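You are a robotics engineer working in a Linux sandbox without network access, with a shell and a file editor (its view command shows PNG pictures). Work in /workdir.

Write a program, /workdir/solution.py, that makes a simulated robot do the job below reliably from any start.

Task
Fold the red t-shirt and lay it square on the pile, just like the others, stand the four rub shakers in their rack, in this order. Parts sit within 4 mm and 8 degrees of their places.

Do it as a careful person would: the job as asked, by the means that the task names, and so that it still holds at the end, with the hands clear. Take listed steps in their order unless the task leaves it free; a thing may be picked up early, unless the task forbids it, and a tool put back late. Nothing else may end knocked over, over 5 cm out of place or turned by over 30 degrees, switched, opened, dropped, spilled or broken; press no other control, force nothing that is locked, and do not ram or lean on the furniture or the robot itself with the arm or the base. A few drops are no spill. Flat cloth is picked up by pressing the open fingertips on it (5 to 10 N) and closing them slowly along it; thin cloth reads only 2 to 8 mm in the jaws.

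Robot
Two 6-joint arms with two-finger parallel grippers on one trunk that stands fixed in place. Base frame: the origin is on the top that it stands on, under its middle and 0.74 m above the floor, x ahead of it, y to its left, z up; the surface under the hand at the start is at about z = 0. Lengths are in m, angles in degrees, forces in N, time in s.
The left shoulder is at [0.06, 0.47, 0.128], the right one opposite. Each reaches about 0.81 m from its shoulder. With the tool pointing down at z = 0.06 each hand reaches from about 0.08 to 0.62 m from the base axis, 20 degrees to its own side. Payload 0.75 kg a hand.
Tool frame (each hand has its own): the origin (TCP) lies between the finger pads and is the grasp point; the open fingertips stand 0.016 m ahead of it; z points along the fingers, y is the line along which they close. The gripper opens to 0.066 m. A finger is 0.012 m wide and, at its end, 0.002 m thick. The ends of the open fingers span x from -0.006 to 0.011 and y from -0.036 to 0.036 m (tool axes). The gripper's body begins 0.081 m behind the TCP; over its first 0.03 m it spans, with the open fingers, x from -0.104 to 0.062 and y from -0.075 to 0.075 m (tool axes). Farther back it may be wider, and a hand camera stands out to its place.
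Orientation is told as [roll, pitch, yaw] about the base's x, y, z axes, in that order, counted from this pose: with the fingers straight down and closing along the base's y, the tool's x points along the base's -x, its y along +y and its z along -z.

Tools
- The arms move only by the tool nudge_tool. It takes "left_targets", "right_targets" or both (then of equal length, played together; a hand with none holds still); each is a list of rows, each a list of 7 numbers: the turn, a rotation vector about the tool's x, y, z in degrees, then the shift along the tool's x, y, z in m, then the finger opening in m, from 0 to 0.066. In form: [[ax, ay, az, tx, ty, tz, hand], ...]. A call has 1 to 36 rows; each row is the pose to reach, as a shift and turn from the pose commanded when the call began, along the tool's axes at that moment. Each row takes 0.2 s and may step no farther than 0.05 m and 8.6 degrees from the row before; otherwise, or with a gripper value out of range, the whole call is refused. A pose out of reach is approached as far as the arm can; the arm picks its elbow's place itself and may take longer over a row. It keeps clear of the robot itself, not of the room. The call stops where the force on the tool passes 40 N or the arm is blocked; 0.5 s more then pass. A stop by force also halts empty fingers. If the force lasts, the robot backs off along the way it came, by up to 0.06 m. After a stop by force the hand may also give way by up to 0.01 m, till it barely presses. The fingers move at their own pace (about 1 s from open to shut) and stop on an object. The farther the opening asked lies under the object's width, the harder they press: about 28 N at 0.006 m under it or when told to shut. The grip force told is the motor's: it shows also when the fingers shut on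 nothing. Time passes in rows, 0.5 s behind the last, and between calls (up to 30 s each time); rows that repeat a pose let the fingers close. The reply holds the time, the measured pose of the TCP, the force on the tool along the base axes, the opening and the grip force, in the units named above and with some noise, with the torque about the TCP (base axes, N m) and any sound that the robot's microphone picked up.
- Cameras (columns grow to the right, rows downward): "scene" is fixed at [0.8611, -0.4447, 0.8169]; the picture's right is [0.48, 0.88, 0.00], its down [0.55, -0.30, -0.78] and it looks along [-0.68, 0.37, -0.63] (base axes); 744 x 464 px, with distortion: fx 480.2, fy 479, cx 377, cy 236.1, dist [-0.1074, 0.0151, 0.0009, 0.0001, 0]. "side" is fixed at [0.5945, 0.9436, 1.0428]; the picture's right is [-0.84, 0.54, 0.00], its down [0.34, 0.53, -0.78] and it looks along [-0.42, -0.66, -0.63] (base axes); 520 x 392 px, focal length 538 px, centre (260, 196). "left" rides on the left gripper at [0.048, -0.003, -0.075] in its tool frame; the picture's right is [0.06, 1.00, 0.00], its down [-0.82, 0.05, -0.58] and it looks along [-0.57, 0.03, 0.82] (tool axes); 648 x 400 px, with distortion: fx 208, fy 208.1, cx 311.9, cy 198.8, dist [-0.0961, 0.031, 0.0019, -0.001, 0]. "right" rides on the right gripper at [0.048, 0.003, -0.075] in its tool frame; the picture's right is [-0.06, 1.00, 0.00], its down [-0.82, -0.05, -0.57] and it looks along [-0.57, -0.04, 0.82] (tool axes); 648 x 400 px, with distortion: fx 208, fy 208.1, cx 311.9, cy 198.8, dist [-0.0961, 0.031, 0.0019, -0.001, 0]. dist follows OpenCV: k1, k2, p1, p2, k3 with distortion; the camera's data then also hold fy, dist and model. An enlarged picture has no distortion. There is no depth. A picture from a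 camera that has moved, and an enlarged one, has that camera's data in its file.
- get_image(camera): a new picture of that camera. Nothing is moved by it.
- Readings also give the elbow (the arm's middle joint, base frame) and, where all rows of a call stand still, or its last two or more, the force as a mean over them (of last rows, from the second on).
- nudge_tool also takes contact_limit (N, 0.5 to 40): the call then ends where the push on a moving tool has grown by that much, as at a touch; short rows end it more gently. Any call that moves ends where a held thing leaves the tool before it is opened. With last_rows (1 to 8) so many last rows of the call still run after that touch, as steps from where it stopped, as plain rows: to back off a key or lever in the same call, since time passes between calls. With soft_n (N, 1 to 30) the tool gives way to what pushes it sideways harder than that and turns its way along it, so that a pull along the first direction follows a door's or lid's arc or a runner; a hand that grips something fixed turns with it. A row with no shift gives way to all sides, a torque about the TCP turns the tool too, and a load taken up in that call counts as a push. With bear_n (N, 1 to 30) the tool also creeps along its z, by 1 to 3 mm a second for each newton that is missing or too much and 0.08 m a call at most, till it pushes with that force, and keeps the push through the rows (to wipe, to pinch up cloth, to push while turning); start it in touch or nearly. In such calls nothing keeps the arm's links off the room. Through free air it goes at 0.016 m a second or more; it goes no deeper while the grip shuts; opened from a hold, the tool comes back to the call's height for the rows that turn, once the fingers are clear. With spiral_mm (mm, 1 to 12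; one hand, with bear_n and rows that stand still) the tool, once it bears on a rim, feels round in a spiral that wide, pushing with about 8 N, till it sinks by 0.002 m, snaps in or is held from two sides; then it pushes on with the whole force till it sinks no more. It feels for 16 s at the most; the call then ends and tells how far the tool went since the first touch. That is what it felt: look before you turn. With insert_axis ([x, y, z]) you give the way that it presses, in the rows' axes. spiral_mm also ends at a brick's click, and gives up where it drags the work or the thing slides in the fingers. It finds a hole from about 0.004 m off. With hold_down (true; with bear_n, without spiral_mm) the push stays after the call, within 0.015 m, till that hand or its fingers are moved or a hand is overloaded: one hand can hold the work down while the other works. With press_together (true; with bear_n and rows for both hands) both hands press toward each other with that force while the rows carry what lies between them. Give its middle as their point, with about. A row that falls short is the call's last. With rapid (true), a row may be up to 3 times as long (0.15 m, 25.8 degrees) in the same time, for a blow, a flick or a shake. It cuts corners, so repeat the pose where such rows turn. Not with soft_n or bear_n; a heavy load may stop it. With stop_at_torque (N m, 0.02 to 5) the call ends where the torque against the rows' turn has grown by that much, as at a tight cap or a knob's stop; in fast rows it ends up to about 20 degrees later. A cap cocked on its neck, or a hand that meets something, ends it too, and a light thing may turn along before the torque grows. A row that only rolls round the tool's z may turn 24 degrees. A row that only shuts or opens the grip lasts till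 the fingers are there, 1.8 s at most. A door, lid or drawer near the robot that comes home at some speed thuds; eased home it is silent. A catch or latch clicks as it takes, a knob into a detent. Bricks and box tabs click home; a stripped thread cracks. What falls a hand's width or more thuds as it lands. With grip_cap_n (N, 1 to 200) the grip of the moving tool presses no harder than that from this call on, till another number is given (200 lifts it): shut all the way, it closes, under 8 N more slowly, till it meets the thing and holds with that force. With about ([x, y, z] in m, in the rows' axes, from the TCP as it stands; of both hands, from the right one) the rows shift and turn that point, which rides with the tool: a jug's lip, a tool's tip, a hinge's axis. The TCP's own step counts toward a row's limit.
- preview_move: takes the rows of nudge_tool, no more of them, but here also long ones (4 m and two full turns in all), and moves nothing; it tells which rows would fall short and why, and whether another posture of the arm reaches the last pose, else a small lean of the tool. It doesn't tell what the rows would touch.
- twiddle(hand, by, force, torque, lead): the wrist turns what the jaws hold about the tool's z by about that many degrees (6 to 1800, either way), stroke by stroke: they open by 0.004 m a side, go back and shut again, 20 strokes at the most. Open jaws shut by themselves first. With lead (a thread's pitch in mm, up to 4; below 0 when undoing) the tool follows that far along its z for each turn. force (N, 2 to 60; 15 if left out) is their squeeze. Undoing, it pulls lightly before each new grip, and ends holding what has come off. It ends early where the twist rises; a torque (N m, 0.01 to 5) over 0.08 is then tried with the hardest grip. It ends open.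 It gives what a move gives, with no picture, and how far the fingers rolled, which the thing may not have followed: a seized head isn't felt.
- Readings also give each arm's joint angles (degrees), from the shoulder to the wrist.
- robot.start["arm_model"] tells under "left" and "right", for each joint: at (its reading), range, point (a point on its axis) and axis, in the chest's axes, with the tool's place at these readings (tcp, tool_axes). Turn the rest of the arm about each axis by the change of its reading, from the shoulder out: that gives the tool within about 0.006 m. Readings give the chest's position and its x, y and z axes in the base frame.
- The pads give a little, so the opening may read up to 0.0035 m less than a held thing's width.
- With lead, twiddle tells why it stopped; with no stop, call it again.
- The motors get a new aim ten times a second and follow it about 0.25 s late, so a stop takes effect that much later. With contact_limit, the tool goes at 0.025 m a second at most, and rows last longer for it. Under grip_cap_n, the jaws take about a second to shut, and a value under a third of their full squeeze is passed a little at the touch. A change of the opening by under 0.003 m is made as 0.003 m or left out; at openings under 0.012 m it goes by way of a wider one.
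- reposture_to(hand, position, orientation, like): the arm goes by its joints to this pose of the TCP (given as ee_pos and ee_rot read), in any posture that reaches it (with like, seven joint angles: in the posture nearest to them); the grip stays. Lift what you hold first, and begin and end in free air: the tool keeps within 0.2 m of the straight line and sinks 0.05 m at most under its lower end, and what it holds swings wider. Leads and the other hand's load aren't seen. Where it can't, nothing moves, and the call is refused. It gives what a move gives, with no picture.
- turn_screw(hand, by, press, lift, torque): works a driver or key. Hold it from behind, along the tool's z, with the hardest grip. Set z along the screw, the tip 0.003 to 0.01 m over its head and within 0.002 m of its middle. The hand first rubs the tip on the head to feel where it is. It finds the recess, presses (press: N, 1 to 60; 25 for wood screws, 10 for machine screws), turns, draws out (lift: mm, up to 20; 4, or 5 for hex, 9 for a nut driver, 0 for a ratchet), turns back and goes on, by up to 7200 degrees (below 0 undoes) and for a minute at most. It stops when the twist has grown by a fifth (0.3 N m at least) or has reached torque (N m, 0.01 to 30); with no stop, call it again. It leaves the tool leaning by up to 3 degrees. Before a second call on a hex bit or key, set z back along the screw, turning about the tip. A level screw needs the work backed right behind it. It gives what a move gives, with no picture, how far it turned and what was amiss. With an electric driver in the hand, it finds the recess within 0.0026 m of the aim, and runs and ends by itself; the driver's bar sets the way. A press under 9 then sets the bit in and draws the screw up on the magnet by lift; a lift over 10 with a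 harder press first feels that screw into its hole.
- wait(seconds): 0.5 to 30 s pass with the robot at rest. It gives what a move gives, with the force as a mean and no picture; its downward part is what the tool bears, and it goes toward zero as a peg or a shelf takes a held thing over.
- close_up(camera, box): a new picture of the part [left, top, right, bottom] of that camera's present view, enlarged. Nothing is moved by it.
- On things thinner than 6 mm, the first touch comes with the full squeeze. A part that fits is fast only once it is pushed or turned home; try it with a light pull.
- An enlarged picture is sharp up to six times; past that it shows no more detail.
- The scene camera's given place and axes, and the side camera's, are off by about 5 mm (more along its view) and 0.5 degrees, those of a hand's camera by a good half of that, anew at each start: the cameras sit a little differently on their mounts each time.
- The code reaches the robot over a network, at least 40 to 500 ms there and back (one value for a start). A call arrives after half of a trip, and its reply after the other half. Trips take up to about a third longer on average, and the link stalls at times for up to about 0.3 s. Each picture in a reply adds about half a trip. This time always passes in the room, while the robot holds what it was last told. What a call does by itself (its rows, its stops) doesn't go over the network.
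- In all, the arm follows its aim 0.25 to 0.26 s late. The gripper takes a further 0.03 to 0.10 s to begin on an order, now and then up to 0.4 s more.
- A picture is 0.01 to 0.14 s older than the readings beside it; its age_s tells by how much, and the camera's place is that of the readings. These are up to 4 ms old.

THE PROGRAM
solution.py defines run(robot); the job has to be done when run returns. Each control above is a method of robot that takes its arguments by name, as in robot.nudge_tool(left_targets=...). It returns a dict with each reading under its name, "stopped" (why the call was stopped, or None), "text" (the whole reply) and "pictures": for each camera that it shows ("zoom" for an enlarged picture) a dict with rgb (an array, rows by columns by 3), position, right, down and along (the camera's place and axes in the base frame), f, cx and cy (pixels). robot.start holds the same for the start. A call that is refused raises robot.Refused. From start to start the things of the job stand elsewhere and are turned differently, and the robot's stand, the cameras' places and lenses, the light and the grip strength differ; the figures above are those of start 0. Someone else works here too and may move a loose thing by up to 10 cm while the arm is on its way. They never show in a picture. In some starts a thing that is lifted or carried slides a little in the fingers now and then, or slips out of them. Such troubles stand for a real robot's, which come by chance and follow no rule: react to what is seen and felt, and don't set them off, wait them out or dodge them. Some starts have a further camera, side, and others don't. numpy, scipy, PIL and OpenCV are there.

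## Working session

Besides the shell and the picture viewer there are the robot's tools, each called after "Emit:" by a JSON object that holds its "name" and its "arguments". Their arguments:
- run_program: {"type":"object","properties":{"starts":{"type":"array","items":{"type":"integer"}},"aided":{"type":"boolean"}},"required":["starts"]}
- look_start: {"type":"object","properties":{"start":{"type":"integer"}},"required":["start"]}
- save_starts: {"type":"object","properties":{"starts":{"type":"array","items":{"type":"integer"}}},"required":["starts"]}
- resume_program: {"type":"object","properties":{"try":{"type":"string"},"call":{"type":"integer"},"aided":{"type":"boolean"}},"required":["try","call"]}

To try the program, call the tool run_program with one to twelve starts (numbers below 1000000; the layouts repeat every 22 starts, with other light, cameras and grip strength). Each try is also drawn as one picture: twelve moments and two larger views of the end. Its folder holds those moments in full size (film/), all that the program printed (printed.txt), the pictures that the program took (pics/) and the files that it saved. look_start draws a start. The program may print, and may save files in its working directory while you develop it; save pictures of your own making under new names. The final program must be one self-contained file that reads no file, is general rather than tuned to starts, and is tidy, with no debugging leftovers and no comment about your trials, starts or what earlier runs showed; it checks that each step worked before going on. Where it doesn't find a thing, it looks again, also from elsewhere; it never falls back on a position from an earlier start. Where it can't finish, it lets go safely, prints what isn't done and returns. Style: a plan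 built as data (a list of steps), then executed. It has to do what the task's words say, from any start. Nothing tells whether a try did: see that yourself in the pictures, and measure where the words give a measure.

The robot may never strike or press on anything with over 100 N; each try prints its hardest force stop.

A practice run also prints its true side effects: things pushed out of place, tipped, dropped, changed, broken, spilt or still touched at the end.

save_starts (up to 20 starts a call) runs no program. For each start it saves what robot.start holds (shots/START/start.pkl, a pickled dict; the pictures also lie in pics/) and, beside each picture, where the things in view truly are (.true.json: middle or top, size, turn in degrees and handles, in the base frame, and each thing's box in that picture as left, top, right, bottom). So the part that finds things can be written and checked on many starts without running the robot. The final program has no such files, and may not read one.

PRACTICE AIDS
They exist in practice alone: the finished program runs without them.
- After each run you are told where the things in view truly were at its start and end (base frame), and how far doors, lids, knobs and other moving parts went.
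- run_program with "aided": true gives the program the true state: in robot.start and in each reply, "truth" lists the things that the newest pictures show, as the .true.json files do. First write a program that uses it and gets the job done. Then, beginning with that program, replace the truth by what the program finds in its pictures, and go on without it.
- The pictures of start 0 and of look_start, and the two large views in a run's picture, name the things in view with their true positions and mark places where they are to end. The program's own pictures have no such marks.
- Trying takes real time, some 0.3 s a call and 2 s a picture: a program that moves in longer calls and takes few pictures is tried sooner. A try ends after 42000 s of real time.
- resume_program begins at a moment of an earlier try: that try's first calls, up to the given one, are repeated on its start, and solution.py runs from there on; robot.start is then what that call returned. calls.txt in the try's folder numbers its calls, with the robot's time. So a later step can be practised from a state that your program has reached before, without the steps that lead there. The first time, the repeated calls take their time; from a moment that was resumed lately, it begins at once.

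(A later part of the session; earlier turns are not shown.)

```bash
cd /workdir/dev; sed -n 225,295p b_arm.py; cat e_cloth.py f_find.py
```

```text
                        for hand in rows)
            for share in np.linspace(0, 1, int(np.ceil(count)) + 1)[1:]:
                for hand in rows:
                    (first, was), (second, grip) = before[hand], after[hand]
                    rows[hand].append((blend(first, second, share), was + share * (grip - was)))
            before = after
        return rows

    def follow(self, paths, step=0.03, grip=None, **options):
        """Move hands together along straight lines through their lists of poses."""
        for hand in paths:
            self.resume_from_reading(hand)
        start = {hand: (self.arms[hand].aim, self.arms[hand].grip) for hand in paths}
        waypoints = {hand: [(target, self.arms[hand].grip if grip is None else grip) for target in path]
                     for hand, path in paths.items()}
        return self.play(self.rows(start, waypoints, step), **options)

    def set_grip(self, hands, openings, **options):
        """Keep the hands still while their fingers go through a list of openings."""
        return self.play({hand: [(self.arms[hand].aim, grip) for grip in openings] for hand in hands}, **options)

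    def settle(self, targets, tolerance=0.002, tries=3):
        """Correct what friction has left between the hands and their target poses."""
        for _ in range(tries):
            off = {hand: [target] for hand, target in targets.items()
                   if np.linalg.norm(self.where(hand)[:3, 3] - target[:3, 3]) > tolerance
                   or np.linalg.norm(turn_between(self.where(hand), target)) > 1.2}
            if not off:
                return
            self.follow(off, step=0.01)

    def can_reach(self, hand, *places):
        """Ask the robot whether a hand can travel to the first of some poses and go on through the rest."""
        arm = self.arms[hand]
        try:
            rows = [self._row(arm, arm.chain(arm.motor_joints(place))[2], WIDE_OPEN)
                    for place in (*self._way_over(arm, places[0])[1:-1:4], *places)]
            return "fall short" not in self.robot.preview_move(**{hand + "_targets": rows})["text"]
        except (Mishap, self.robot.Refused):
            return False

    def travel(self, targets, grip):
        """Take empty hands over everything on the table to their target poses."""
        paths = {hand: self.even_steps(self._way_over(self.arms[hand], target)) for hand, target in targets.items()}
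        longest = max(map(len, paths.values()))
        paths = {hand: path + path[-1:] * (longest - len(path)) for hand, path in paths.items()}
        if not self.follow(paths, step=0.04, grip=grip) and any(
                np.linalg.norm((self.where(hand) - target)[:3, 3]) > 0.02 for hand, target in targets.items()):
            raise Mishap(f"a move was cut short: {self.reply['stopped'] or 'out of reach'}")

    def rest(self, *hands):
        """Take hands up and back, each in front of its own shoulder."""
        places = {hand: pose(at_height(self.arms[hand].shoulder + 0.25 * X, 0.3), FINGERS_DOWN) for hand in hands}
        away = {hand: place for hand, place in places.items() if not np.allclose(self.arms[hand].aim, place)}
        if away:
            self.travel(away, grip=WIDE_OPEN)

    def make_room_for(self, hand):
        self.rest(*(other for other in HANDS if other != hand))

    def let_go(self):
        """Set down whatever a hand still holds, open both and take them away."""
        for hand, arm in self.arms.items():
            if arm.grip == 0 and self.opening(hand) > 0.02:
                here = self.where(hand)
                self.follow({hand: [shifted(here, (0.02 - here[2, 3]) * Z)]}, step=0.004, contact_limit=7)
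            if arm.grip == 0:
                self.resume_from_reading(hand)
                self.set_grip([hand], [WIDE_OPEN])
        self.rest(*HANDS)

# ---------------------------------------------------------------- handling cloth

def look_from_both_sides(rig, frame, u, v, distance, yaw, lean, toward):
    """A picture from each hand, each from its own side of a frame; the right one's place is mirrored."""
    rig.travel({hand: rig.arms[hand].viewpoint(
        frame.point(u, side * v), distance, pointing_down(frame.yaw + side * yaw, lean, frame.yaw + side * toward))
        for hand, side in SIDE.items()}, grip=WIDE_OPEN)
    return [rig.look(hand) for hand in HANDS]


def cloth_outline(views, middle, height, **options):
    """Outline, in a level plane, of the piece of cloth round a frame's origin."""
    points = []
    for view in views:
        rays = cloth_rays(view, middle.world(rectangle(0.09, 0.09), height), **options)
        seen, depth = view.on_plane(rays, height)
        points.append(seen[depth < 0.7, :2])
    if sum(map(len, points)) < 60:
        raise Mishap("the cloth is not where it was")
    return np.vstack(points)


def track(frame, points, corners, trusted, slack):
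    """Move a frame so that the trusted part of a polygon in it meets the outline points, give or take a slack."""
    for reach in (*np.geomspace(0.035, slack, 7), slack):
        local = frame.local(points)
        local = local[trusted(local)]
        distance, normals = to_outline(local, corners)
        slopes = np.c_[normals, local[:, 0] * normals[:, 1] - local[:, 1] * normals[:, 0]]
        weighted = slopes / (1 + (distance[:, None] / reach) ** 2) ** 2
        u, v, yaw = np.linalg.solve(weighted.T @ slopes + np.diag([0.5, 0.5, 0.02]), weighted.T @ distance)
        frame = Frame(frame.point(u, v), frame.yaw + np.degrees(yaw))
    return frame


def edge(points, axis, near, band, reach=0.05):
    """Where an outline that runs across an axis lies on it, within a band of the other axis."""
    chosen = (abs(points[:, axis] - near) < reach) & (points[:, 1 - axis] > band[0]) & (points[:, 1 - axis] < band[1])
    return float(np.median(points[chosen, axis])) if chosen.sum() > 2 else near


def flame_in(views, frame, height):
    """Where in a frame the flame of a shirt's print shows; None if it doesn't."""
    grid = np.stack(np.meshgrid(*[np.arange(-0.1, 0.1, 0.003)] * 2), -1)
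    seen = sum(np.nan_to_num(view.sample(view.yellow(), frame.world(grid, height))) for view in views) > 0.5
    return grid[seen].mean(0) if seen.sum() > 30 else None


def approach_cloth(rig, targets, opening):
    """Bring hands over cloth, and make sure that nobody has moved any of it meanwhile."""
    before = rig.look("scene")
    rig.travel(targets, grip=opening)
    after = rig.look("scene")
    changed = (before.red() & after.table()) | (before.table() & after.red())
    if cv2.erode(changed.astype(np.uint8), np.ones((3, 3))).sum() > 0.03 * before.red().sum() + 20:
        raise Mishap("the shirt or the pile has been moved")


def holds_cloth(rig, hand):
    return rig.opening(hand) > 0.0008


def pinch(rig, targets, opening, inward):
    """Press the open fingertips on the cloth and close them. A hand that gets none tries again farther in."""
    for _ in range(3):
        hands = list(targets)
        above = {hand: shifted(target, 0.012 * Z) for hand, target in targets.items()}
        approach_cloth(rig, above, opening)
        rig.settle(above)
        rig.follow({hand: [target] for hand, target in targets.items()}, step=0.006)
        bearing_down = dict(bear_n=7, insert_axis=(-targets[hands[0]][2, :3]).tolist())
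        rig.set_grip(hands, [opening] * 4, **bearing_down)
        rig.set_grip(hands, [opening * 0.66, opening * 0.33, 0], **bearing_down)
        rig.follow({hand: [shifted(rig.where(hand), 0.018 * Z)] for hand in hands}, step=0.01)
        targets = {hand: shifted(targets[hand], 0.007 * unit(inward[hand]))
                   for hand in hands if not holds_cloth(rig, hand)}
        if not targets:
            return
        opening = min(opening + 0.007, WIDE_OPEN)
    raise Mishap("the fingers get no hold of the cloth")


def carry_cloth(rig, paths, onward):
    """Take pinched cloth along paths and let go. If a hand loses it, it is laid back where it came from."""
    paths = {hand: [rig.where(hand), *path] for hand, path in paths.items()}
    rig.follow({hand: path[1:] for hand, path in paths.items()}, step=0.018)
    hand, path = next(iter(paths.items()))
    reached = int(np.argmin([np.linalg.norm((rig.where(hand) - place)[:3, 3]) for place in path]))
    if reached == len(path) - 1 and all(holds_cloth(rig, hand) for hand in paths):
        release_cloth(rig, {hand: path[-1] for hand, path in paths.items()}, onward)
        return
    rig.follow({hand: path[max(reached - 1, 0)::-1] for hand, path in paths.items()}, step=0.018)
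    release_cloth(rig, {hand: path[0] for hand, path in paths.items()}, -onward)
    raise Mishap("the cloth has slipped from the fingers")


def release_cloth(rig, places, onward):
    """Open the fingers and draw them off the cloth."""
    rig.set_grip(list(places), [0.03])
    rig.follow({hand: [rig.arms[hand].upright(tip_of(place) + 0.015 * onward + rise * Z, place[:3, :3])
                       for rise in (0.0, 0.06)] for hand, place in places.items()}, step=0.02)


def steer(rig, hand, frames, height, press):
    """Press the open fingertips on the middle of a flat thing and slide it through a list of frames."""
    arm = rig.arms[hand]
    spins = [frame.yaw - arm.outward(frame.origin) for frame in frames]
    offset = (max(spins) + min(spins)) / 2
    path = [arm.upright(frame.point(0, 0, height), pointing_down(frame.yaw - offset)) for frame in frames]
    rig.make_room_for(hand)
    approach_cloth(rig, {hand: shifted(path[0], 0.03 * Z)}, WIDE_OPEN)
    rig.follow({hand: [shifted(path[0], 0.006 * Z)]}, step=0.01)
    bearing_down = dict(bear_n=press, insert_axis=(-arm.read[2, :3]).tolist())
    rig.set_grip([hand], [WIDE_OPEN] * 3, **bearing_down)
    rise = tip_of(rig.where(hand))[2] - height
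    rig.follow({hand: [shifted(place, rise * Z) for place in path[1:]]}, step=0.012, **bearing_down)
    rig.follow({hand: [shifted(rig.where(hand), 0.05 * Z)]})


# ---------------------------------------------------------------- finding the shakers

SHAKER_RADIUS, SHAKER_HEIGHT = 0.023, 0.092
RACK_SIDE, RACK_FLOOR, RACK_TOP, RING_PITCH, RING_RADIUS = 0.156, 0.012, 0.028, 0.08, 0.031
EDGE_BIAS = 0.7            # pixels by which blur eats into a dark thing's outline
# Spots on a shaker: along its axis, toward the camera and sideways, from its middle.
BAND_SPOTS = np.array([(0.025, 0.02, side) for side in (-0.011, 0, 0.011)])
JAR_SPOTS = np.array([(along, 0.018, side) for along in (-0.03, -0.005) for side in (-0.012, 0.012)])
CAP_SPOTS = np.array([(0.04, 0.018, -0.012), (0.04, 0.018, 0.012), (0.046, 0.01, 0), (0.046, -0.008, 0)])
BESIDE_SPOTS = np.array([(along, 0, side) for along in (-0.01, 0.025, 0.043) for side in (-0.035, 0.035)])


@dataclass(eq=False)
class Shaker:
    centre: np.ndarray
    axis: np.ndarray          # from its foot to its cap

    @property
    def stands(self):
        return self.axis[2] > 0.7

    @property
    def pose(self):
        return pose(self.centre, np.eye(3) if self.stands else turn(Z, bearing(self.axis)) @ turn(Y, 90))


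def standing_at(foot):
    return Shaker(foot + SHAKER_HEIGHT / 2 * Z, Z)


def shaker_votes(view, centres, axis):
    """How much a view looks like a shaker at each centre: from -1 to 1, and 0 where it is hidden."""
    front = view.pose[:3, 3] - centres
    front = front - np.outer(front @ axis, axis)
    front /= np.linalg.norm(front, axis=1, keepdims=True)
    axes = np.stack([np.broadcast_to(axis, front.shape), front, np.cross(axis, front)], 1)
    band, jar, cap, beside = (
        np.nan_to_num(view.sample(view.kinds, centres[:, None] + spots @ axes)).mean(1)
        for spots in (BAND_SPOTS, JAR_SPOTS, CAP_SPOTS, BESIDE_SPOTS))
    orange, black, table, red = range(4)
    alike = cap[:, black] * band[:, orange] * (jar[:, orange] + 0.7 * jar[:, table])
    apart = 0.3 + 0.7 * (beside[:, table] + beside[:, red])
    return alike * apart - 0.3 * (cap[:, table] + cap[:, red]) * (band[:, table] + band[:, red])


def spot_shakers(views, floor, known):
    """Rough places of further shakers that the views show, standing or lying, the likeliest first."""
    grid = np.stack(np.meshgrid(np.arange(-0.17, 0.56, 0.006), np.arange(-0.75, 0.75, 0.006), [0.0]), -1)[:, :, 0]
    grid[..., 2] = floor(grid)
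    found = []
    for height, odds, axes in ((SHAKER_HEIGHT / 2, 1.0, [Z]), (SHAKER_RADIUS, 0.6, map(heading, range(0, 360, 15)))):
        # Only places that lie beside something orange in two views are worth the work.
        near = sum(cv2.dilate(np.nan_to_num(view.sample(view.orange(), grid + height * Z)), np.ones((11, 11)))
                   for view in views)
        centres = (grid + height * Z)[near > 1.5][:30000]
        for axis in axes if len(centres) else ():
            votes = odds * sum(shaker_votes(view, centres, axis) for view in views)
            found += [(vote, Shaker(centre, axis)) for vote, centre in zip(votes[votes > 0.35], centres[votes > 0.35])]
    shakers = list(known)
    for _, shaker in sorted(found, key=lambda entry: -entry[0]):
        if all(gap(shaker.centre, other.centre) > 0.052 for other in shakers):
            shakers.append(shaker)
    return shakers[len(known):]


def cap_cover(view, place):
    """Share of the top of the cap that looks black, as it does if a shaker has this pose."""
    spots = np.array([[radius * heading(angle) + SHAKER_HEIGHT / 2 * Z for angle in range(0, 360, 10)]
                      for radius in (0.01, 0.016, 0.02)])
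    return float(np.nan_to_num(view.sample(view.black(), spots @ place[:3, :3].T + place[:3, 3])).mean())


def solid_distance(excess):
    """Signed distance from a solid, given by how much points pass its bounds along each of its axes."""
    return np.minimum(excess.max(0), 0) + np.linalg.norm(np.maximum(excess, 0), axis=0)


def to_cylinder(points, radius=SHAKER_RADIUS, height=SHAKER_HEIGHT):
    x, y, z = np.moveaxis(points, -1, 0)
    return solid_distance(np.stack([np.hypot(x, y) - radius, abs(z) - height / 2]))


def to_rack(points):
    plate = abs(points - RACK_FLOOR / 2 * Z) - [RACK_SIDE / 2, RACK_SIDE / 2, RACK_FLOOR / 2]
    ring = np.concatenate([abs(points[..., :2]) - RING_PITCH / 2, points[..., 2:] - RACK_TOP / 2], -1)
    return np.minimum(solid_distance(np.moveaxis(plate, -1, 0)), to_cylinder(ring, RING_RADIUS, RACK_TOP))


def fit_solid(view, pixels, distance_to, place, spreads, axis=Z, reach=0.015):
    """Shift a solid, and turn it about an axis, till the rays through its outline's pixels graze it.

    Returns its pose and the pixels that fit. The spreads say how far each shift and the turn may go.
    """
    rays = view.rays(pixels) @ view.pose[:3, :3].T
    rays /= np.linalg.norm(rays, axis=1, keepdims=True)
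    eye, change, fitted = view.pose[:3, 3], np.zeros(4), place
    prior = np.diag(1 / np.square(spreads))
    for share in (1, 0.6, 0.4, 0.25, 0.16, 0.1, 0.07, 0.07, 0.07):
        depths = rays @ (fitted[:3, 3] - eye)
        points = eye + rays[:, None] * (depths[:, None] + np.arange(-0.1, 0.1, 0.001))[..., None]
        local = (points - fitted[:3, 3]) @ fitted[:3, :3]
        local = local[np.arange(len(rays)), distance_to(local).argmin(1)]
        misses = distance_to(local) + EDGE_BIAS * depths / view.focal[0]
        normals = np.stack([distance_to(local + 5e-4 * way) - distance_to(local - 5e-4 * way) for way in (X, Y, Z)], -1)
        normals = normals @ fitted[:3, :3].T
        normals -= (normals * rays).sum(1, keepdims=True) * rays
        normals /= np.linalg.norm(normals, axis=1, keepdims=True) + 1e-9
        slopes = np.c_[normals, np.radians(np.cross(local @ fitted[:3, :3].T, normals) @ axis)]
        weights = 0.05 / (share * reach) ** 2 * np.maximum(1 - (misses / (2 * share * reach)) ** 2, 0) ** 2
        weighted = slopes * weights[:, None]
        change += np.linalg.solve(weighted.T @ slopes + prior, weighted.T @ misses - prior @ change)
        fitted = pose(place[:3, 3] + change[:3], turn(axis, change[3]) @ place[:3, :3])
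        near = abs(misses) < 3 * reach
        pixels, rays, misses = pixels[near], rays[near], misses[near]
    return fitted, pixels[abs(misses) < 0.1 * reach]


def fit_shaker(view, guess, height_spread=0.004):
    """Exact place of a shaker from its outline in a close view; None if too little of that shows."""
    pixels = np.vstack([view.outline(view.black(), -160 * view.warmth, ~view.black()),
                        view.outline(view.orange(), -view.colour[..., 2], view.table())])
    place, fitting = fit_solid(view, pixels, to_cylinder, guess.pose, [0.02, 0.02, height_spread, 15])
    cap = guess.centre + 0.4 * SHAKER_HEIGHT * guess.axis
    shown = len(fitting) * np.linalg.norm(cap - view.pose[:3, 3]) / (np.pi * SHAKER_RADIUS * view.focal[0])
    return Shaker(place[:3, 3], place[:3, 2]) if shown > 0.3 else None


def fit_rack(view, guess):
    """Exact frame of the rack from its outline in a close view; None if too little of that shows."""
    pixels = view.outline(view.brown(), -view.colour[..., 2], view.table())
    place, fitting = fit_solid(view, pixels, to_rack, pose(guess.origin, turn(Z, guess.yaw)), [0.015, 0.015, 0.003, 8])
    rack = Frame(place[:3, 3], bearing(place[:3, 0]))
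    seen = abs(rack.local(view.on_plane(view.rays(fitting), RACK_FLOOR)[0]))
    return rack if min((seen[:, 0] > seen[:, 1]).sum(), (seen[:, 0] < seen[:, 1]).sum()) >= 10 else None
```

```bash
cd /workdir/dev; cat g_shake.py
```

```text
# ---------------------------------------------------------------- what stands on the table

PILE_OUTLINE = rectangle(0.199, 0.18)
PILE_HEIGHT = 0.06
PILE_TOP = 0.095           # with the shirt on it
RINGS = rectangle(RING_PITCH, RING_PITCH)[[3, 0, 2, 1]]
# Left hand's views of its half of the table (the right's are mirrored): x, y, distance, yaw, lean, toward.
SURVEY_VIEWS = ((0.12, 0.26, 0.40, -90, 0, 0), (0.25, 0.47, 0.40, 0, 0, 0),
                (0.20, 0.45, 0.36, 0, 20, 180), (0.36, 0.35, 0.45, 0, 0, 0))
FURTHER_VIEWS = ((0.34, 0.10, 0.40, -30, 20, -60), (0.10, 0.66, 0.38, 90, 0, 0), (0.00, 0.28, 0.36, -90, 20, -120),
                 (0.42, 0.52, 0.36, 0, 20, 20))
BASE = Frame(np.zeros(3), 0.0)
TRUNK_RADIUS = 0.05


def look_round(rig, stations):
    views = [view for station in stations for view in look_from_both_sides(rig, BASE, *station)]
    return views + [rig.look(camera) for camera in rig.fixed_cameras]


def spot_pile(views):
    """Rough frame of the pile, which is red and lies round a yellow flame; or None."""
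    grid = np.stack(np.meshgrid(np.arange(0.0, 0.6, 0.006), np.arange(-0.7, 0.7, 0.006), [PILE_HEIGHT]), -1)[:, :, 0]
    votes = cv2.blur(sum(np.nan_to_num(view.sample(view.yellow(), grid)) for view in views), (5, 5))
    if votes.max() < 0.5:
        return None
    return spot(views, View.cloth, PILE_OUTLINE, PILE_HEIGHT - 0.01, around(grid.reshape(-1, 3)[votes.argmax()], 0.16))


def around(middle, radius):
    return lambda points: np.linalg.norm((points - middle)[..., :2], axis=-1) < radius


class Table:
    """Where the things of the job were last seen."""

    def __init__(self, rig):
        self.rig = rig
        self.pile = self.rack = None
        self.loose = []              # shakers that are not in the rack
        self.felt = set()            # rings in which one was felt to go home
        self.filled = []             # those of them in which it was last seen to sit

    def is_known(self):
        return bool(self.pile and self.rack) and len(self.loose) + len(self.filled) == len(RINGS)

    def survey(self, rounds=(SURVEY_VIEWS, FURTHER_VIEWS)):
        """Find the pile, the rack and all shakers, looking further afield if one of them is missing."""
        views = []
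        for stations in rounds:
            views += look_round(self.rig, stations)
            self.pile = self.pile or spot_pile(views)
            self.rack = spot(views, View.brown, rectangle(RACK_SIDE, RACK_SIDE), RACK_FLOOR) or self.rack
            if self.pile and self.rack:
                self.inspect_rack()
                self.loose = spot_shakers(views, self.floor, self.seated())[:len(RINGS) - len(self.filled)]
                if self.is_known():
                    return
        if not (self.pile and self.rack):
            raise Mishap("the pile or the rack cannot be found")

    def inspect_rack(self):
        """Measure the rack from above, and see which of its rings a shaker sits in."""
        rig, hand = self.rig, self.rig.nearer_hand(self.rack.origin)
        offsets, found = {}, None
        for distance in (0.3, 0.215):
            rig.travel({hand: rig.arms[hand].viewpoint(self.rack.point(-0.02, 0, RACK_FLOOR), distance,
                                                       pointing_down(self.rack.yaw))}, grip=WIDE_OPEN)
            view = rig.look(hand)
            found = fit_rack(view, self.rack) or found
            self.rack = found or self.rack
            for index in range(len(RINGS)):
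                seat = standing_at(self.ring(index))
                seen = fit_shaker(view, seat, height_spread=0.012)
                if seen:
                    offsets[index] = seen.centre - seat.centre
        taken = [index for index, offset in offsets.items() if np.hypot(*offset[:2]) < 0.01 and offset[2] < 0.008]
        # A nearly full rack is hidden by its shakers, which then vouch for its place.
        if not found and len(taken) < 3:
            raise Mishap("the rack is not where it was")
        self.filled = [index for index in taken if index in self.felt]

    def rack_has_moved(self, view, held):
        """Whether a view shows wood beside the rack's place, where no shaker is in the line of sight."""
        grid = np.stack(np.meshgrid(*[np.arange(-0.15, 0.15, 0.008)] * 2), -1)
        points = self.rack.world(grid, RACK_FLOOR)
        sight = points + np.linspace(0, 1, 25)[:, None, None, None] * (view.pose[:3, 3] - points)
        margins = {held: 0.004, **dict.fromkeys(self.loose + self.seated(), 0.012)}
        clear = np.all([to_cylinder((sight - shaker.centre) @ shaker.pose[:3, :3]).min(0) > margin
                        for shaker, margin in margins.items()], 0)
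        beside = abs(grid).max(-1) > RACK_SIDE / 2 + 0.012
        return np.nansum(view.sample(view.brown(), points)[clear & beside]) > 15

    def note_seated(self, shaker, goal):
        self.loose.remove(shaker)
        self.felt.add(min(range(len(RINGS)), key=lambda index: gap(self.ring(index), goal.centre)))

    def seated(self):
        return [standing_at(self.ring(index)) for index in self.filled]

    def ring(self, index):
        return self.rack.point(*RINGS[index], RACK_FLOOR + self.rack.origin[2])

    def floor(self, points):
        """Height of what a shaker would rest on at some points."""
        on_rack = (abs(self.rack.local(points)) < RACK_SIDE / 2).all(-1)
        on_pile = (abs(self.pile.local(points)) < PILE_OUTLINE.max(0)).all(-1)
        return 0.025 * on_rack + 0.08 * on_pile

    def obstacles(self, but=None):
        """Upright cylinders that cover what stands on the table: rows of x, y, radius and top."""
        rows = [(*arm.shoulder[:2], radius, top) for arm in self.rig.arms.values()
                for radius, top in ((0.105, 0.02), (0.085, 0.2))]
        rows += [(*BASE.origin[:2], TRUNK_RADIUS, 1.0)]
        if self.pile is not but:
            rows += [(*self.pile.point(*corner)[:2], 0.068, PILE_TOP) for corner in PILE_OUTLINE / 2]
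        rows += [(*self.ring(index)[:2], 0.05, RACK_TOP) for index in range(len(RINGS))]
        rows += [(*shaker.centre[:2], SHAKER_RADIUS, shaker.centre[2] + SHAKER_HEIGHT / 2) if shaker.stands
                 else (*shaker.centre[:2], 0.05, shaker.centre[2] + SHAKER_RADIUS)
                 for shaker in self.seated() + self.loose if shaker is not but]
        return np.array(rows)

    def free_spots(self, arm, near, but, allowed=lambda spot: True):
        """Bare places within an arm's easy reach, the nearest to a point first."""
        obstacles = self.obstacles(but)
        spots = [np.array([x, y, 0.0]) for x in np.arange(0.07, 0.46, 0.025) for y in np.arange(-0.65, 0.66, 0.025)]
        spots = [spot for spot in spots if 0.18 < arm.distance(spot) < 0.54 and allowed(spot)
                 and (np.linalg.norm(spot[:2] - obstacles[:, :2], axis=1) - obstacles[:, 2]).min() > 0.065]
        return sorted(spots, key=lambda spot: gap(spot, near))[:120]


# ---------------------------------------------------------------- handling shakers

GRIP_HEIGHT = 0.066        # of the TCP over a shaker's foot
STAND_OFF = 0.065          # from the last look to the grasp
SLIDE_ROOM = 0.045         # a shaker that slides farther than this has left the fingers
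OVER_SHAKERS = 0.11        # a held shaker's foot passes over the others
SEAT_PLAY = 0.007          # a shaker that gets this near to its seat is past the rim of the ring
RUN_IN = 0.012             # way that the arm takes to settle into a new direction
HANDOVER_PLACE = np.array([0.24, 0.0, 0.0])
LYING_ROLLS = (0, -10, 10, -20, 20, 180, 170, 190, 160, 200)
UPRIGHT_LEANS = (0, -12, 12, -24, 24)
LYING_LEANS = (-45, 45, -55, 55, -65, 65, -73, 73)
CROSSWISE_LEANS = (-90, 90, -78, 78, -105, 105, -120, 120)
# Points that bound the open hand and the wrist, in the tool's frame.
HAND_POINTS = np.array([(x, side * y, z) for side in (-1, 1) for x, y, z in (
    (0, 0.036, 0.016), (0, 0.044, -0.01), (0, 0.058, -0.045), (0, 0.075, -0.081), (0.04, 0.075, -0.081),
    (0.07, 0.02, -0.07), (-0.104, 0.03, -0.081), (-0.05, 0.03, -0.081),
    (0.035, 0.035, -0.14), (-0.035, 0.035, -0.14), (0.035, 0.035, -0.21), (-0.035, 0.035, -0.21))])


def clearance(target, obstacles):
    """Room between the open hand and the obstacles or the table."""
    points = HAND_POINTS @ target[:3, :3].T + target[:3, 3]
    beside = np.linalg.norm(points[:, None, :2] - obstacles[:, :2], axis=2) - obstacles[:, 2]
    return min(np.maximum(beside, points[:, 2:] - obstacles[:, 3]).min(), points[:, 2].min() + 0.005)


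def grasp_pose(shaker, roll, lean):
    """Tool pose round a shaker: rolled about its axis, and leaning from it about the line of the fingers."""
    return shaker.pose @ pose((GRIP_HEIGHT - SHAKER_HEIGHT / 2) * Z, pointing_down(roll) @ turn(Y, lean))


def backed_off(target):
    return shifted(target, -STAND_OFF * target[:3, 2])


def grasps(arm, shaker, leans, obstacles):
    """The rolls and leans within reach that leave the hand some room, the best first."""
    options = []
    for roll in arm.outward(shaker.centre) + np.arange(-150, 151, 10) if shaker.stands else LYING_ROLLS:
        for lean in leans:
            target = grasp_pose(shaker, roll, lean)
            room = min(clearance(target, obstacles), clearance(backed_off(target), obstacles))
            if room > -0.002 and all(map(arm.reaches, (target, backed_off(target), shifted(target, 0.11 * Z)))):
                strain = 1e-4 * abs(lean) + 0.002 * abs(arm.joints(target)[5])
                options.append((min(room, 0.022) - strain, roll, lean))
    return [option[1:] for option in sorted(options, reverse=True)]


def is_possible(rig, hand, shaker, roll, lean):
    """Whether a grasp keeps the arm clear of the robot's own body."""
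    target = grasp_pose(shaker, roll, lean)
    return rig.can_reach(hand, backed_off(target), target)


def first_place(rig, hand, goals, lean, obstacles):
    """The first of some goals that a shaker held with this lean can be put at, with the grasp there; or None."""
    places = ((goal, *grasp) for goal in goals for grasp in grasps(rig.arms[hand], goal, [lean], obstacles)[:3])
    return next((place for place in places if is_possible(rig, hand, *place)), None)


def plan_move(rig, hand, shaker, feet, obstacles):
    """A grasp, and the place that it leads to. A lying shaker that cannot be stood up
    from where it lies is laid in the open first, with its cap away from the arm."""
    arm = rig.arms[hand]
    lying = (Shaker(foot + SHAKER_RADIUS * Z, heading(arm.outward(foot) + aside))
             for foot in feet for aside in (0, 60, -60))
    ways = [(UPRIGHT_LEANS if shaker.stands else LYING_LEANS, [standing_at(foot) for foot in feet[:30]])]
    if not shaker.stands:
        ways.append((CROSSWISE_LEANS, [goal for goal in lying if grasps(arm, goal, LYING_LEANS[:2], obstacles)]))
    for leans, goals in ways:
        for grasp in grasps(arm, shaker, leans, obstacles):
            place = is_possible(rig, hand, shaker, *grasp) and first_place(rig, hand, goals, grasp[1], obstacles)
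            if place:
                return grasp, place
    raise Mishap("a shaker cannot be got at")


def carrying_path(arm, start, end, obstacles, lowest):
    """Poses that swing a held shaker round the arm's base, clear of the trunk
    and no higher than the things on the way demand."""
    shares = np.linspace(0, 1, 25)
    ends = [place[:3, 3] for place in (start, end)]
    bearings = np.interp(shares, [0, 1], [arm.outward(point) for point in ends])
    distances = np.interp(shares, [0, 1], [arm.distance(point) for point in ends])
    postures = np.linspace(arm.joints(start), arm.joints(end), len(shares))
    low = obstacles[obstacles[:, 3] < 0.15]
    path = []
    for joints, angle, distance in zip(postures, bearings, distances):
        point = arm.shoulder + distance * heading(angle)
        while gap(point, BASE.origin) < min(0.2, *(gap(end, BASE.origin) - 0.001 for end in ends)):
            point = point - 0.005 * heading(angle)
        gaps = np.linalg.norm(point[:2] - low[:, :2], axis=1) - low[:, 2]
        foot = max(lowest, (low[:, 3] + SLIDE_ROOM - 7 * np.maximum(gaps - 0.045, 0)).max())
        swung = arm.chain(joints)[2]
        place = pose(at_height(point, GRIP_HEIGHT + foot), turn(Z, angle - arm.outward(swung[:3, 3])) @ swung[:3, :3])
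        path.append(arm.upright(tip_of(place), place[:3, :3]))
    return path


class ShakerWork:
    """Moves shakers out of the way, from arm to arm and into the rack."""

    def __init__(self, rig, table, in_the_way):
        self.rig, self.table, self.in_the_way = rig, table, in_the_way

    def look_again(self):
        self.rig.let_go()
        self.table.survey([SURVEY_VIEWS + FURTHER_VIEWS])

    def _blocking(self):
        return [shaker for shaker in self.table.loose if self.in_the_way(shaker.centre, 0.0) or not shaker.stands]

    def _check_count(self):
        if not self.table.is_known():
            raise Mishap("a shaker is missing")

    def are_clear(self):
        self._check_count()
        return not self._blocking()

    def clear_one(self):
        shaker = self._blocking()[0]
        self._shift(self.rig.nearer_hand(shaker.centre), shaker, shaker.centre,
                    lambda spot: not self.in_the_way(spot, 0.015))

    def are_racked(self):
        self.table.inspect_rack()
        self._check_count()
        return not self.table.loose

    def advance_one(self):
        """Put a shaker into the rack; or first stand it up, or pass it over by way of the table."""
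        hand = self.rig.nearer_hand(self.table.rack.origin)
        arm = self.rig.arms[hand]
        shaker = min(self.table.loose, key=lambda loose: (
            gap(loose.centre, self.table.rack.origin) > 0.12, loose.stands, arm.distance(loose.centre)))
        helper = self.rig.nearer_hand(shaker.centre)
        if shaker.stands and arm.distance(shaker.centre) < 0.56:
            self._rack(hand, shaker)
        else:
            self._shift(helper, shaker, shaker.centre if helper == hand else HANDOVER_PLACE)
            self.rig.rest(helper)

    def _shift(self, hand, shaker, near, allowed=lambda spot: True):
        """Stand a shaker on the bare table, as near to a point as may be."""
        place = self._fetch(hand, shaker, self.table.free_spots(self.rig.arms[hand], near, shaker, allowed))
        if place:
            self._set_down(hand, shaker, *place)

    def _rack(self, hand, shaker):
        rig, table = self.rig, self.table
        place = self._fetch(hand, shaker, [table.ring(index) for index in range(len(RINGS))
                                           if index not in table.filled])
        if not place:
            return
        goal, _, lean = place
        if table.rack_has_moved(rig.look(hand), standing_at(rig.where(hand)[:3, 3] - GRIP_HEIGHT * Z)):
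            self._put_aside(hand, shaker, lean, shaker.centre, OVER_SHAKERS)
            raise Mishap("the rack has been moved")
        if self._insert(hand, grasp_pose(*place)):
            self._let_go(hand)
            table.note_seated(shaker, goal)
        else:
            self._put_aside(hand, shaker, lean, goal.centre, SLIDE_ROOM)

    def _fetch(self, hand, shaker, feet):
        """Pick a shaker up and bring it over the first of some places that suits; returns that place.
        If it slides in the fingers, it is put aside for a new grasp, and there is no such place."""
        rig, arm, obstacles = self.rig, self.rig.arms[hand], self.table.obstacles(shaker)
        rig.make_room_for(hand)
        grasp, place = self._take_aim(hand, shaker, feet, obstacles)
        target = grasp_pose(shaker, *grasp)
        rig.follow({hand: [blend(backed_off(target), target, 0.25), target]}, step=0.012)
        rig.settle({hand: target}, tolerance=0.0015)
        rig.set_grip([hand], [0.0])
        self._check_hold(hand)
        held = np.linalg.inv(target) @ shaker.pose
        cover = cap_cover(rig.look(hand), rig.where(hand) @ held)
        path = carrying_path(arm, target, grasp_pose(*place), obstacles, 0.03 if shaker.stands else OVER_SHAKERS)
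        for _ in self._carry(hand, path):
            if shaker.stands and cap_cover(rig.look(hand), rig.where(hand) @ held) < cover - 0.12:
                print("a shaker has slid in the fingers; taking it anew")
                self._put_aside(hand, shaker, grasp[1], rig.where(hand)[:3, 3], SLIDE_ROOM)
                return None
        return place

    def _take_aim(self, hand, shaker, feet, obstacles):
        """Bring the open hand before a shaker, and look till the shaker is seen to stay where it is."""
        rig = self.rig
        for _ in range(4):
            grasp, place = plan_move(rig, hand, shaker, feet, obstacles)
            rig.travel({hand: backed_off(grasp_pose(shaker, *grasp))}, grip=WIDE_OPEN)
            seen = fit_shaker(rig.look(hand), shaker, 0.012 if self.table.floor(shaker.centre) else 0.004)
            if not seen:
                break
            moved = np.linalg.norm(seen.centre - shaker.centre)
            shaker.centre, shaker.axis = seen.centre, seen.axis
            if moved < 0.012:
                return grasp, place
        raise Mishap("a shaker is not where it was")

    def _carry(self, hand, path):
        """Follow a path with a shaker in short legs, and yield after each."""
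        steps = self.rig.even_steps([self.rig.where(hand), *path])
        for first in range(0, len(steps), 5):
            arrived = self.rig.follow({hand: steps[first:first + 5]}, step=0.03)
            self._check_hold(hand)
            if not arrived:
                self.rig.follow({hand: steps[first:first + 5][-1:]}, step=0.02)
            yield

    def _check_hold(self, hand):
        if not 0.036 < self.rig.opening(hand) < 0.051:
            raise Mishap("the hand has no hold of its shaker")

    def _lower(self, hand, target):
        """Go down gently to a pose or till something is touched.
        The first stretch is not felt for, since the joints' friction turns round in it."""
        self.rig.follow({hand: [shifted(self.rig.where(hand), -RUN_IN * Z)]}, step=0.004)
        self.rig.follow({hand: [target]}, step=0.004, contact_limit=9)
        self._check_hold(hand)

    def _insert(self, hand, seat):
        """Lower a held shaker into a ring, feeling for the opening if it meets the rim; True if it goes home."""
        rig, rim = self.rig, RACK_TOP - RACK_FLOOR
        entry = shifted(seat, (rim + 0.007 + RUN_IN) * Z)
        rig.follow({hand: [entry]}, step=0.008)
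        rig.settle({hand: entry}, tolerance=0.0012)
        self._lower(hand, shifted(seat, -0.004 * Z))
        if SEAT_PLAY < (rig.where(hand) - seat)[2, 3] < rim + RUN_IN:
            downward = (-rig.arms[hand].read[2, :3]).tolist()
            rig.set_grip([hand], [0.0] * 10, bear_n=6, spiral_mm=5, insert_axis=downward)
            self._check_hold(hand)
        return (rig.where(hand) - seat)[2, 3] <= SEAT_PLAY

    def _put_aside(self, hand, shaker, lean, near, lowest):
        """Stand a held shaker on the bare place nearest to a point."""
        arm, here, obstacles = self.rig.arms[hand], self.rig.where(hand), self.table.obstacles(shaker)
        goals = map(standing_at, self.table.free_spots(arm, near, shaker))
        place = first_place(self.rig, hand, goals, lean, obstacles)
        if not place:
            raise Mishap("there is no room to put a shaker down")
        for _ in self._carry(hand, carrying_path(arm, here, grasp_pose(*place), obstacles, lowest)):
            pass
        self._set_down(hand, shaker, *place)

    def _set_down(self, hand, shaker, goal, roll, lean):
        """Lower a held shaker to the table, let go and see that it stays there."""
        self._lower(hand, shifted(grasp_pose(goal, roll, lean), -0.007 * Z))
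        self._let_go(hand)
        seen = fit_shaker(self.rig.look(hand), goal)
        if not seen:
            raise Mishap("a shaker is not where it was put")
        shaker.centre, shaker.axis = seen.centre, seen.axis

    def _let_go(self, hand):
        self.rig.resume_from_reading(hand)
        self.rig.set_grip([hand], [WIDE_OPEN])
        self.rig.follow({hand: [backed_off(self.rig.where(hand))]}, step=0.02)
```

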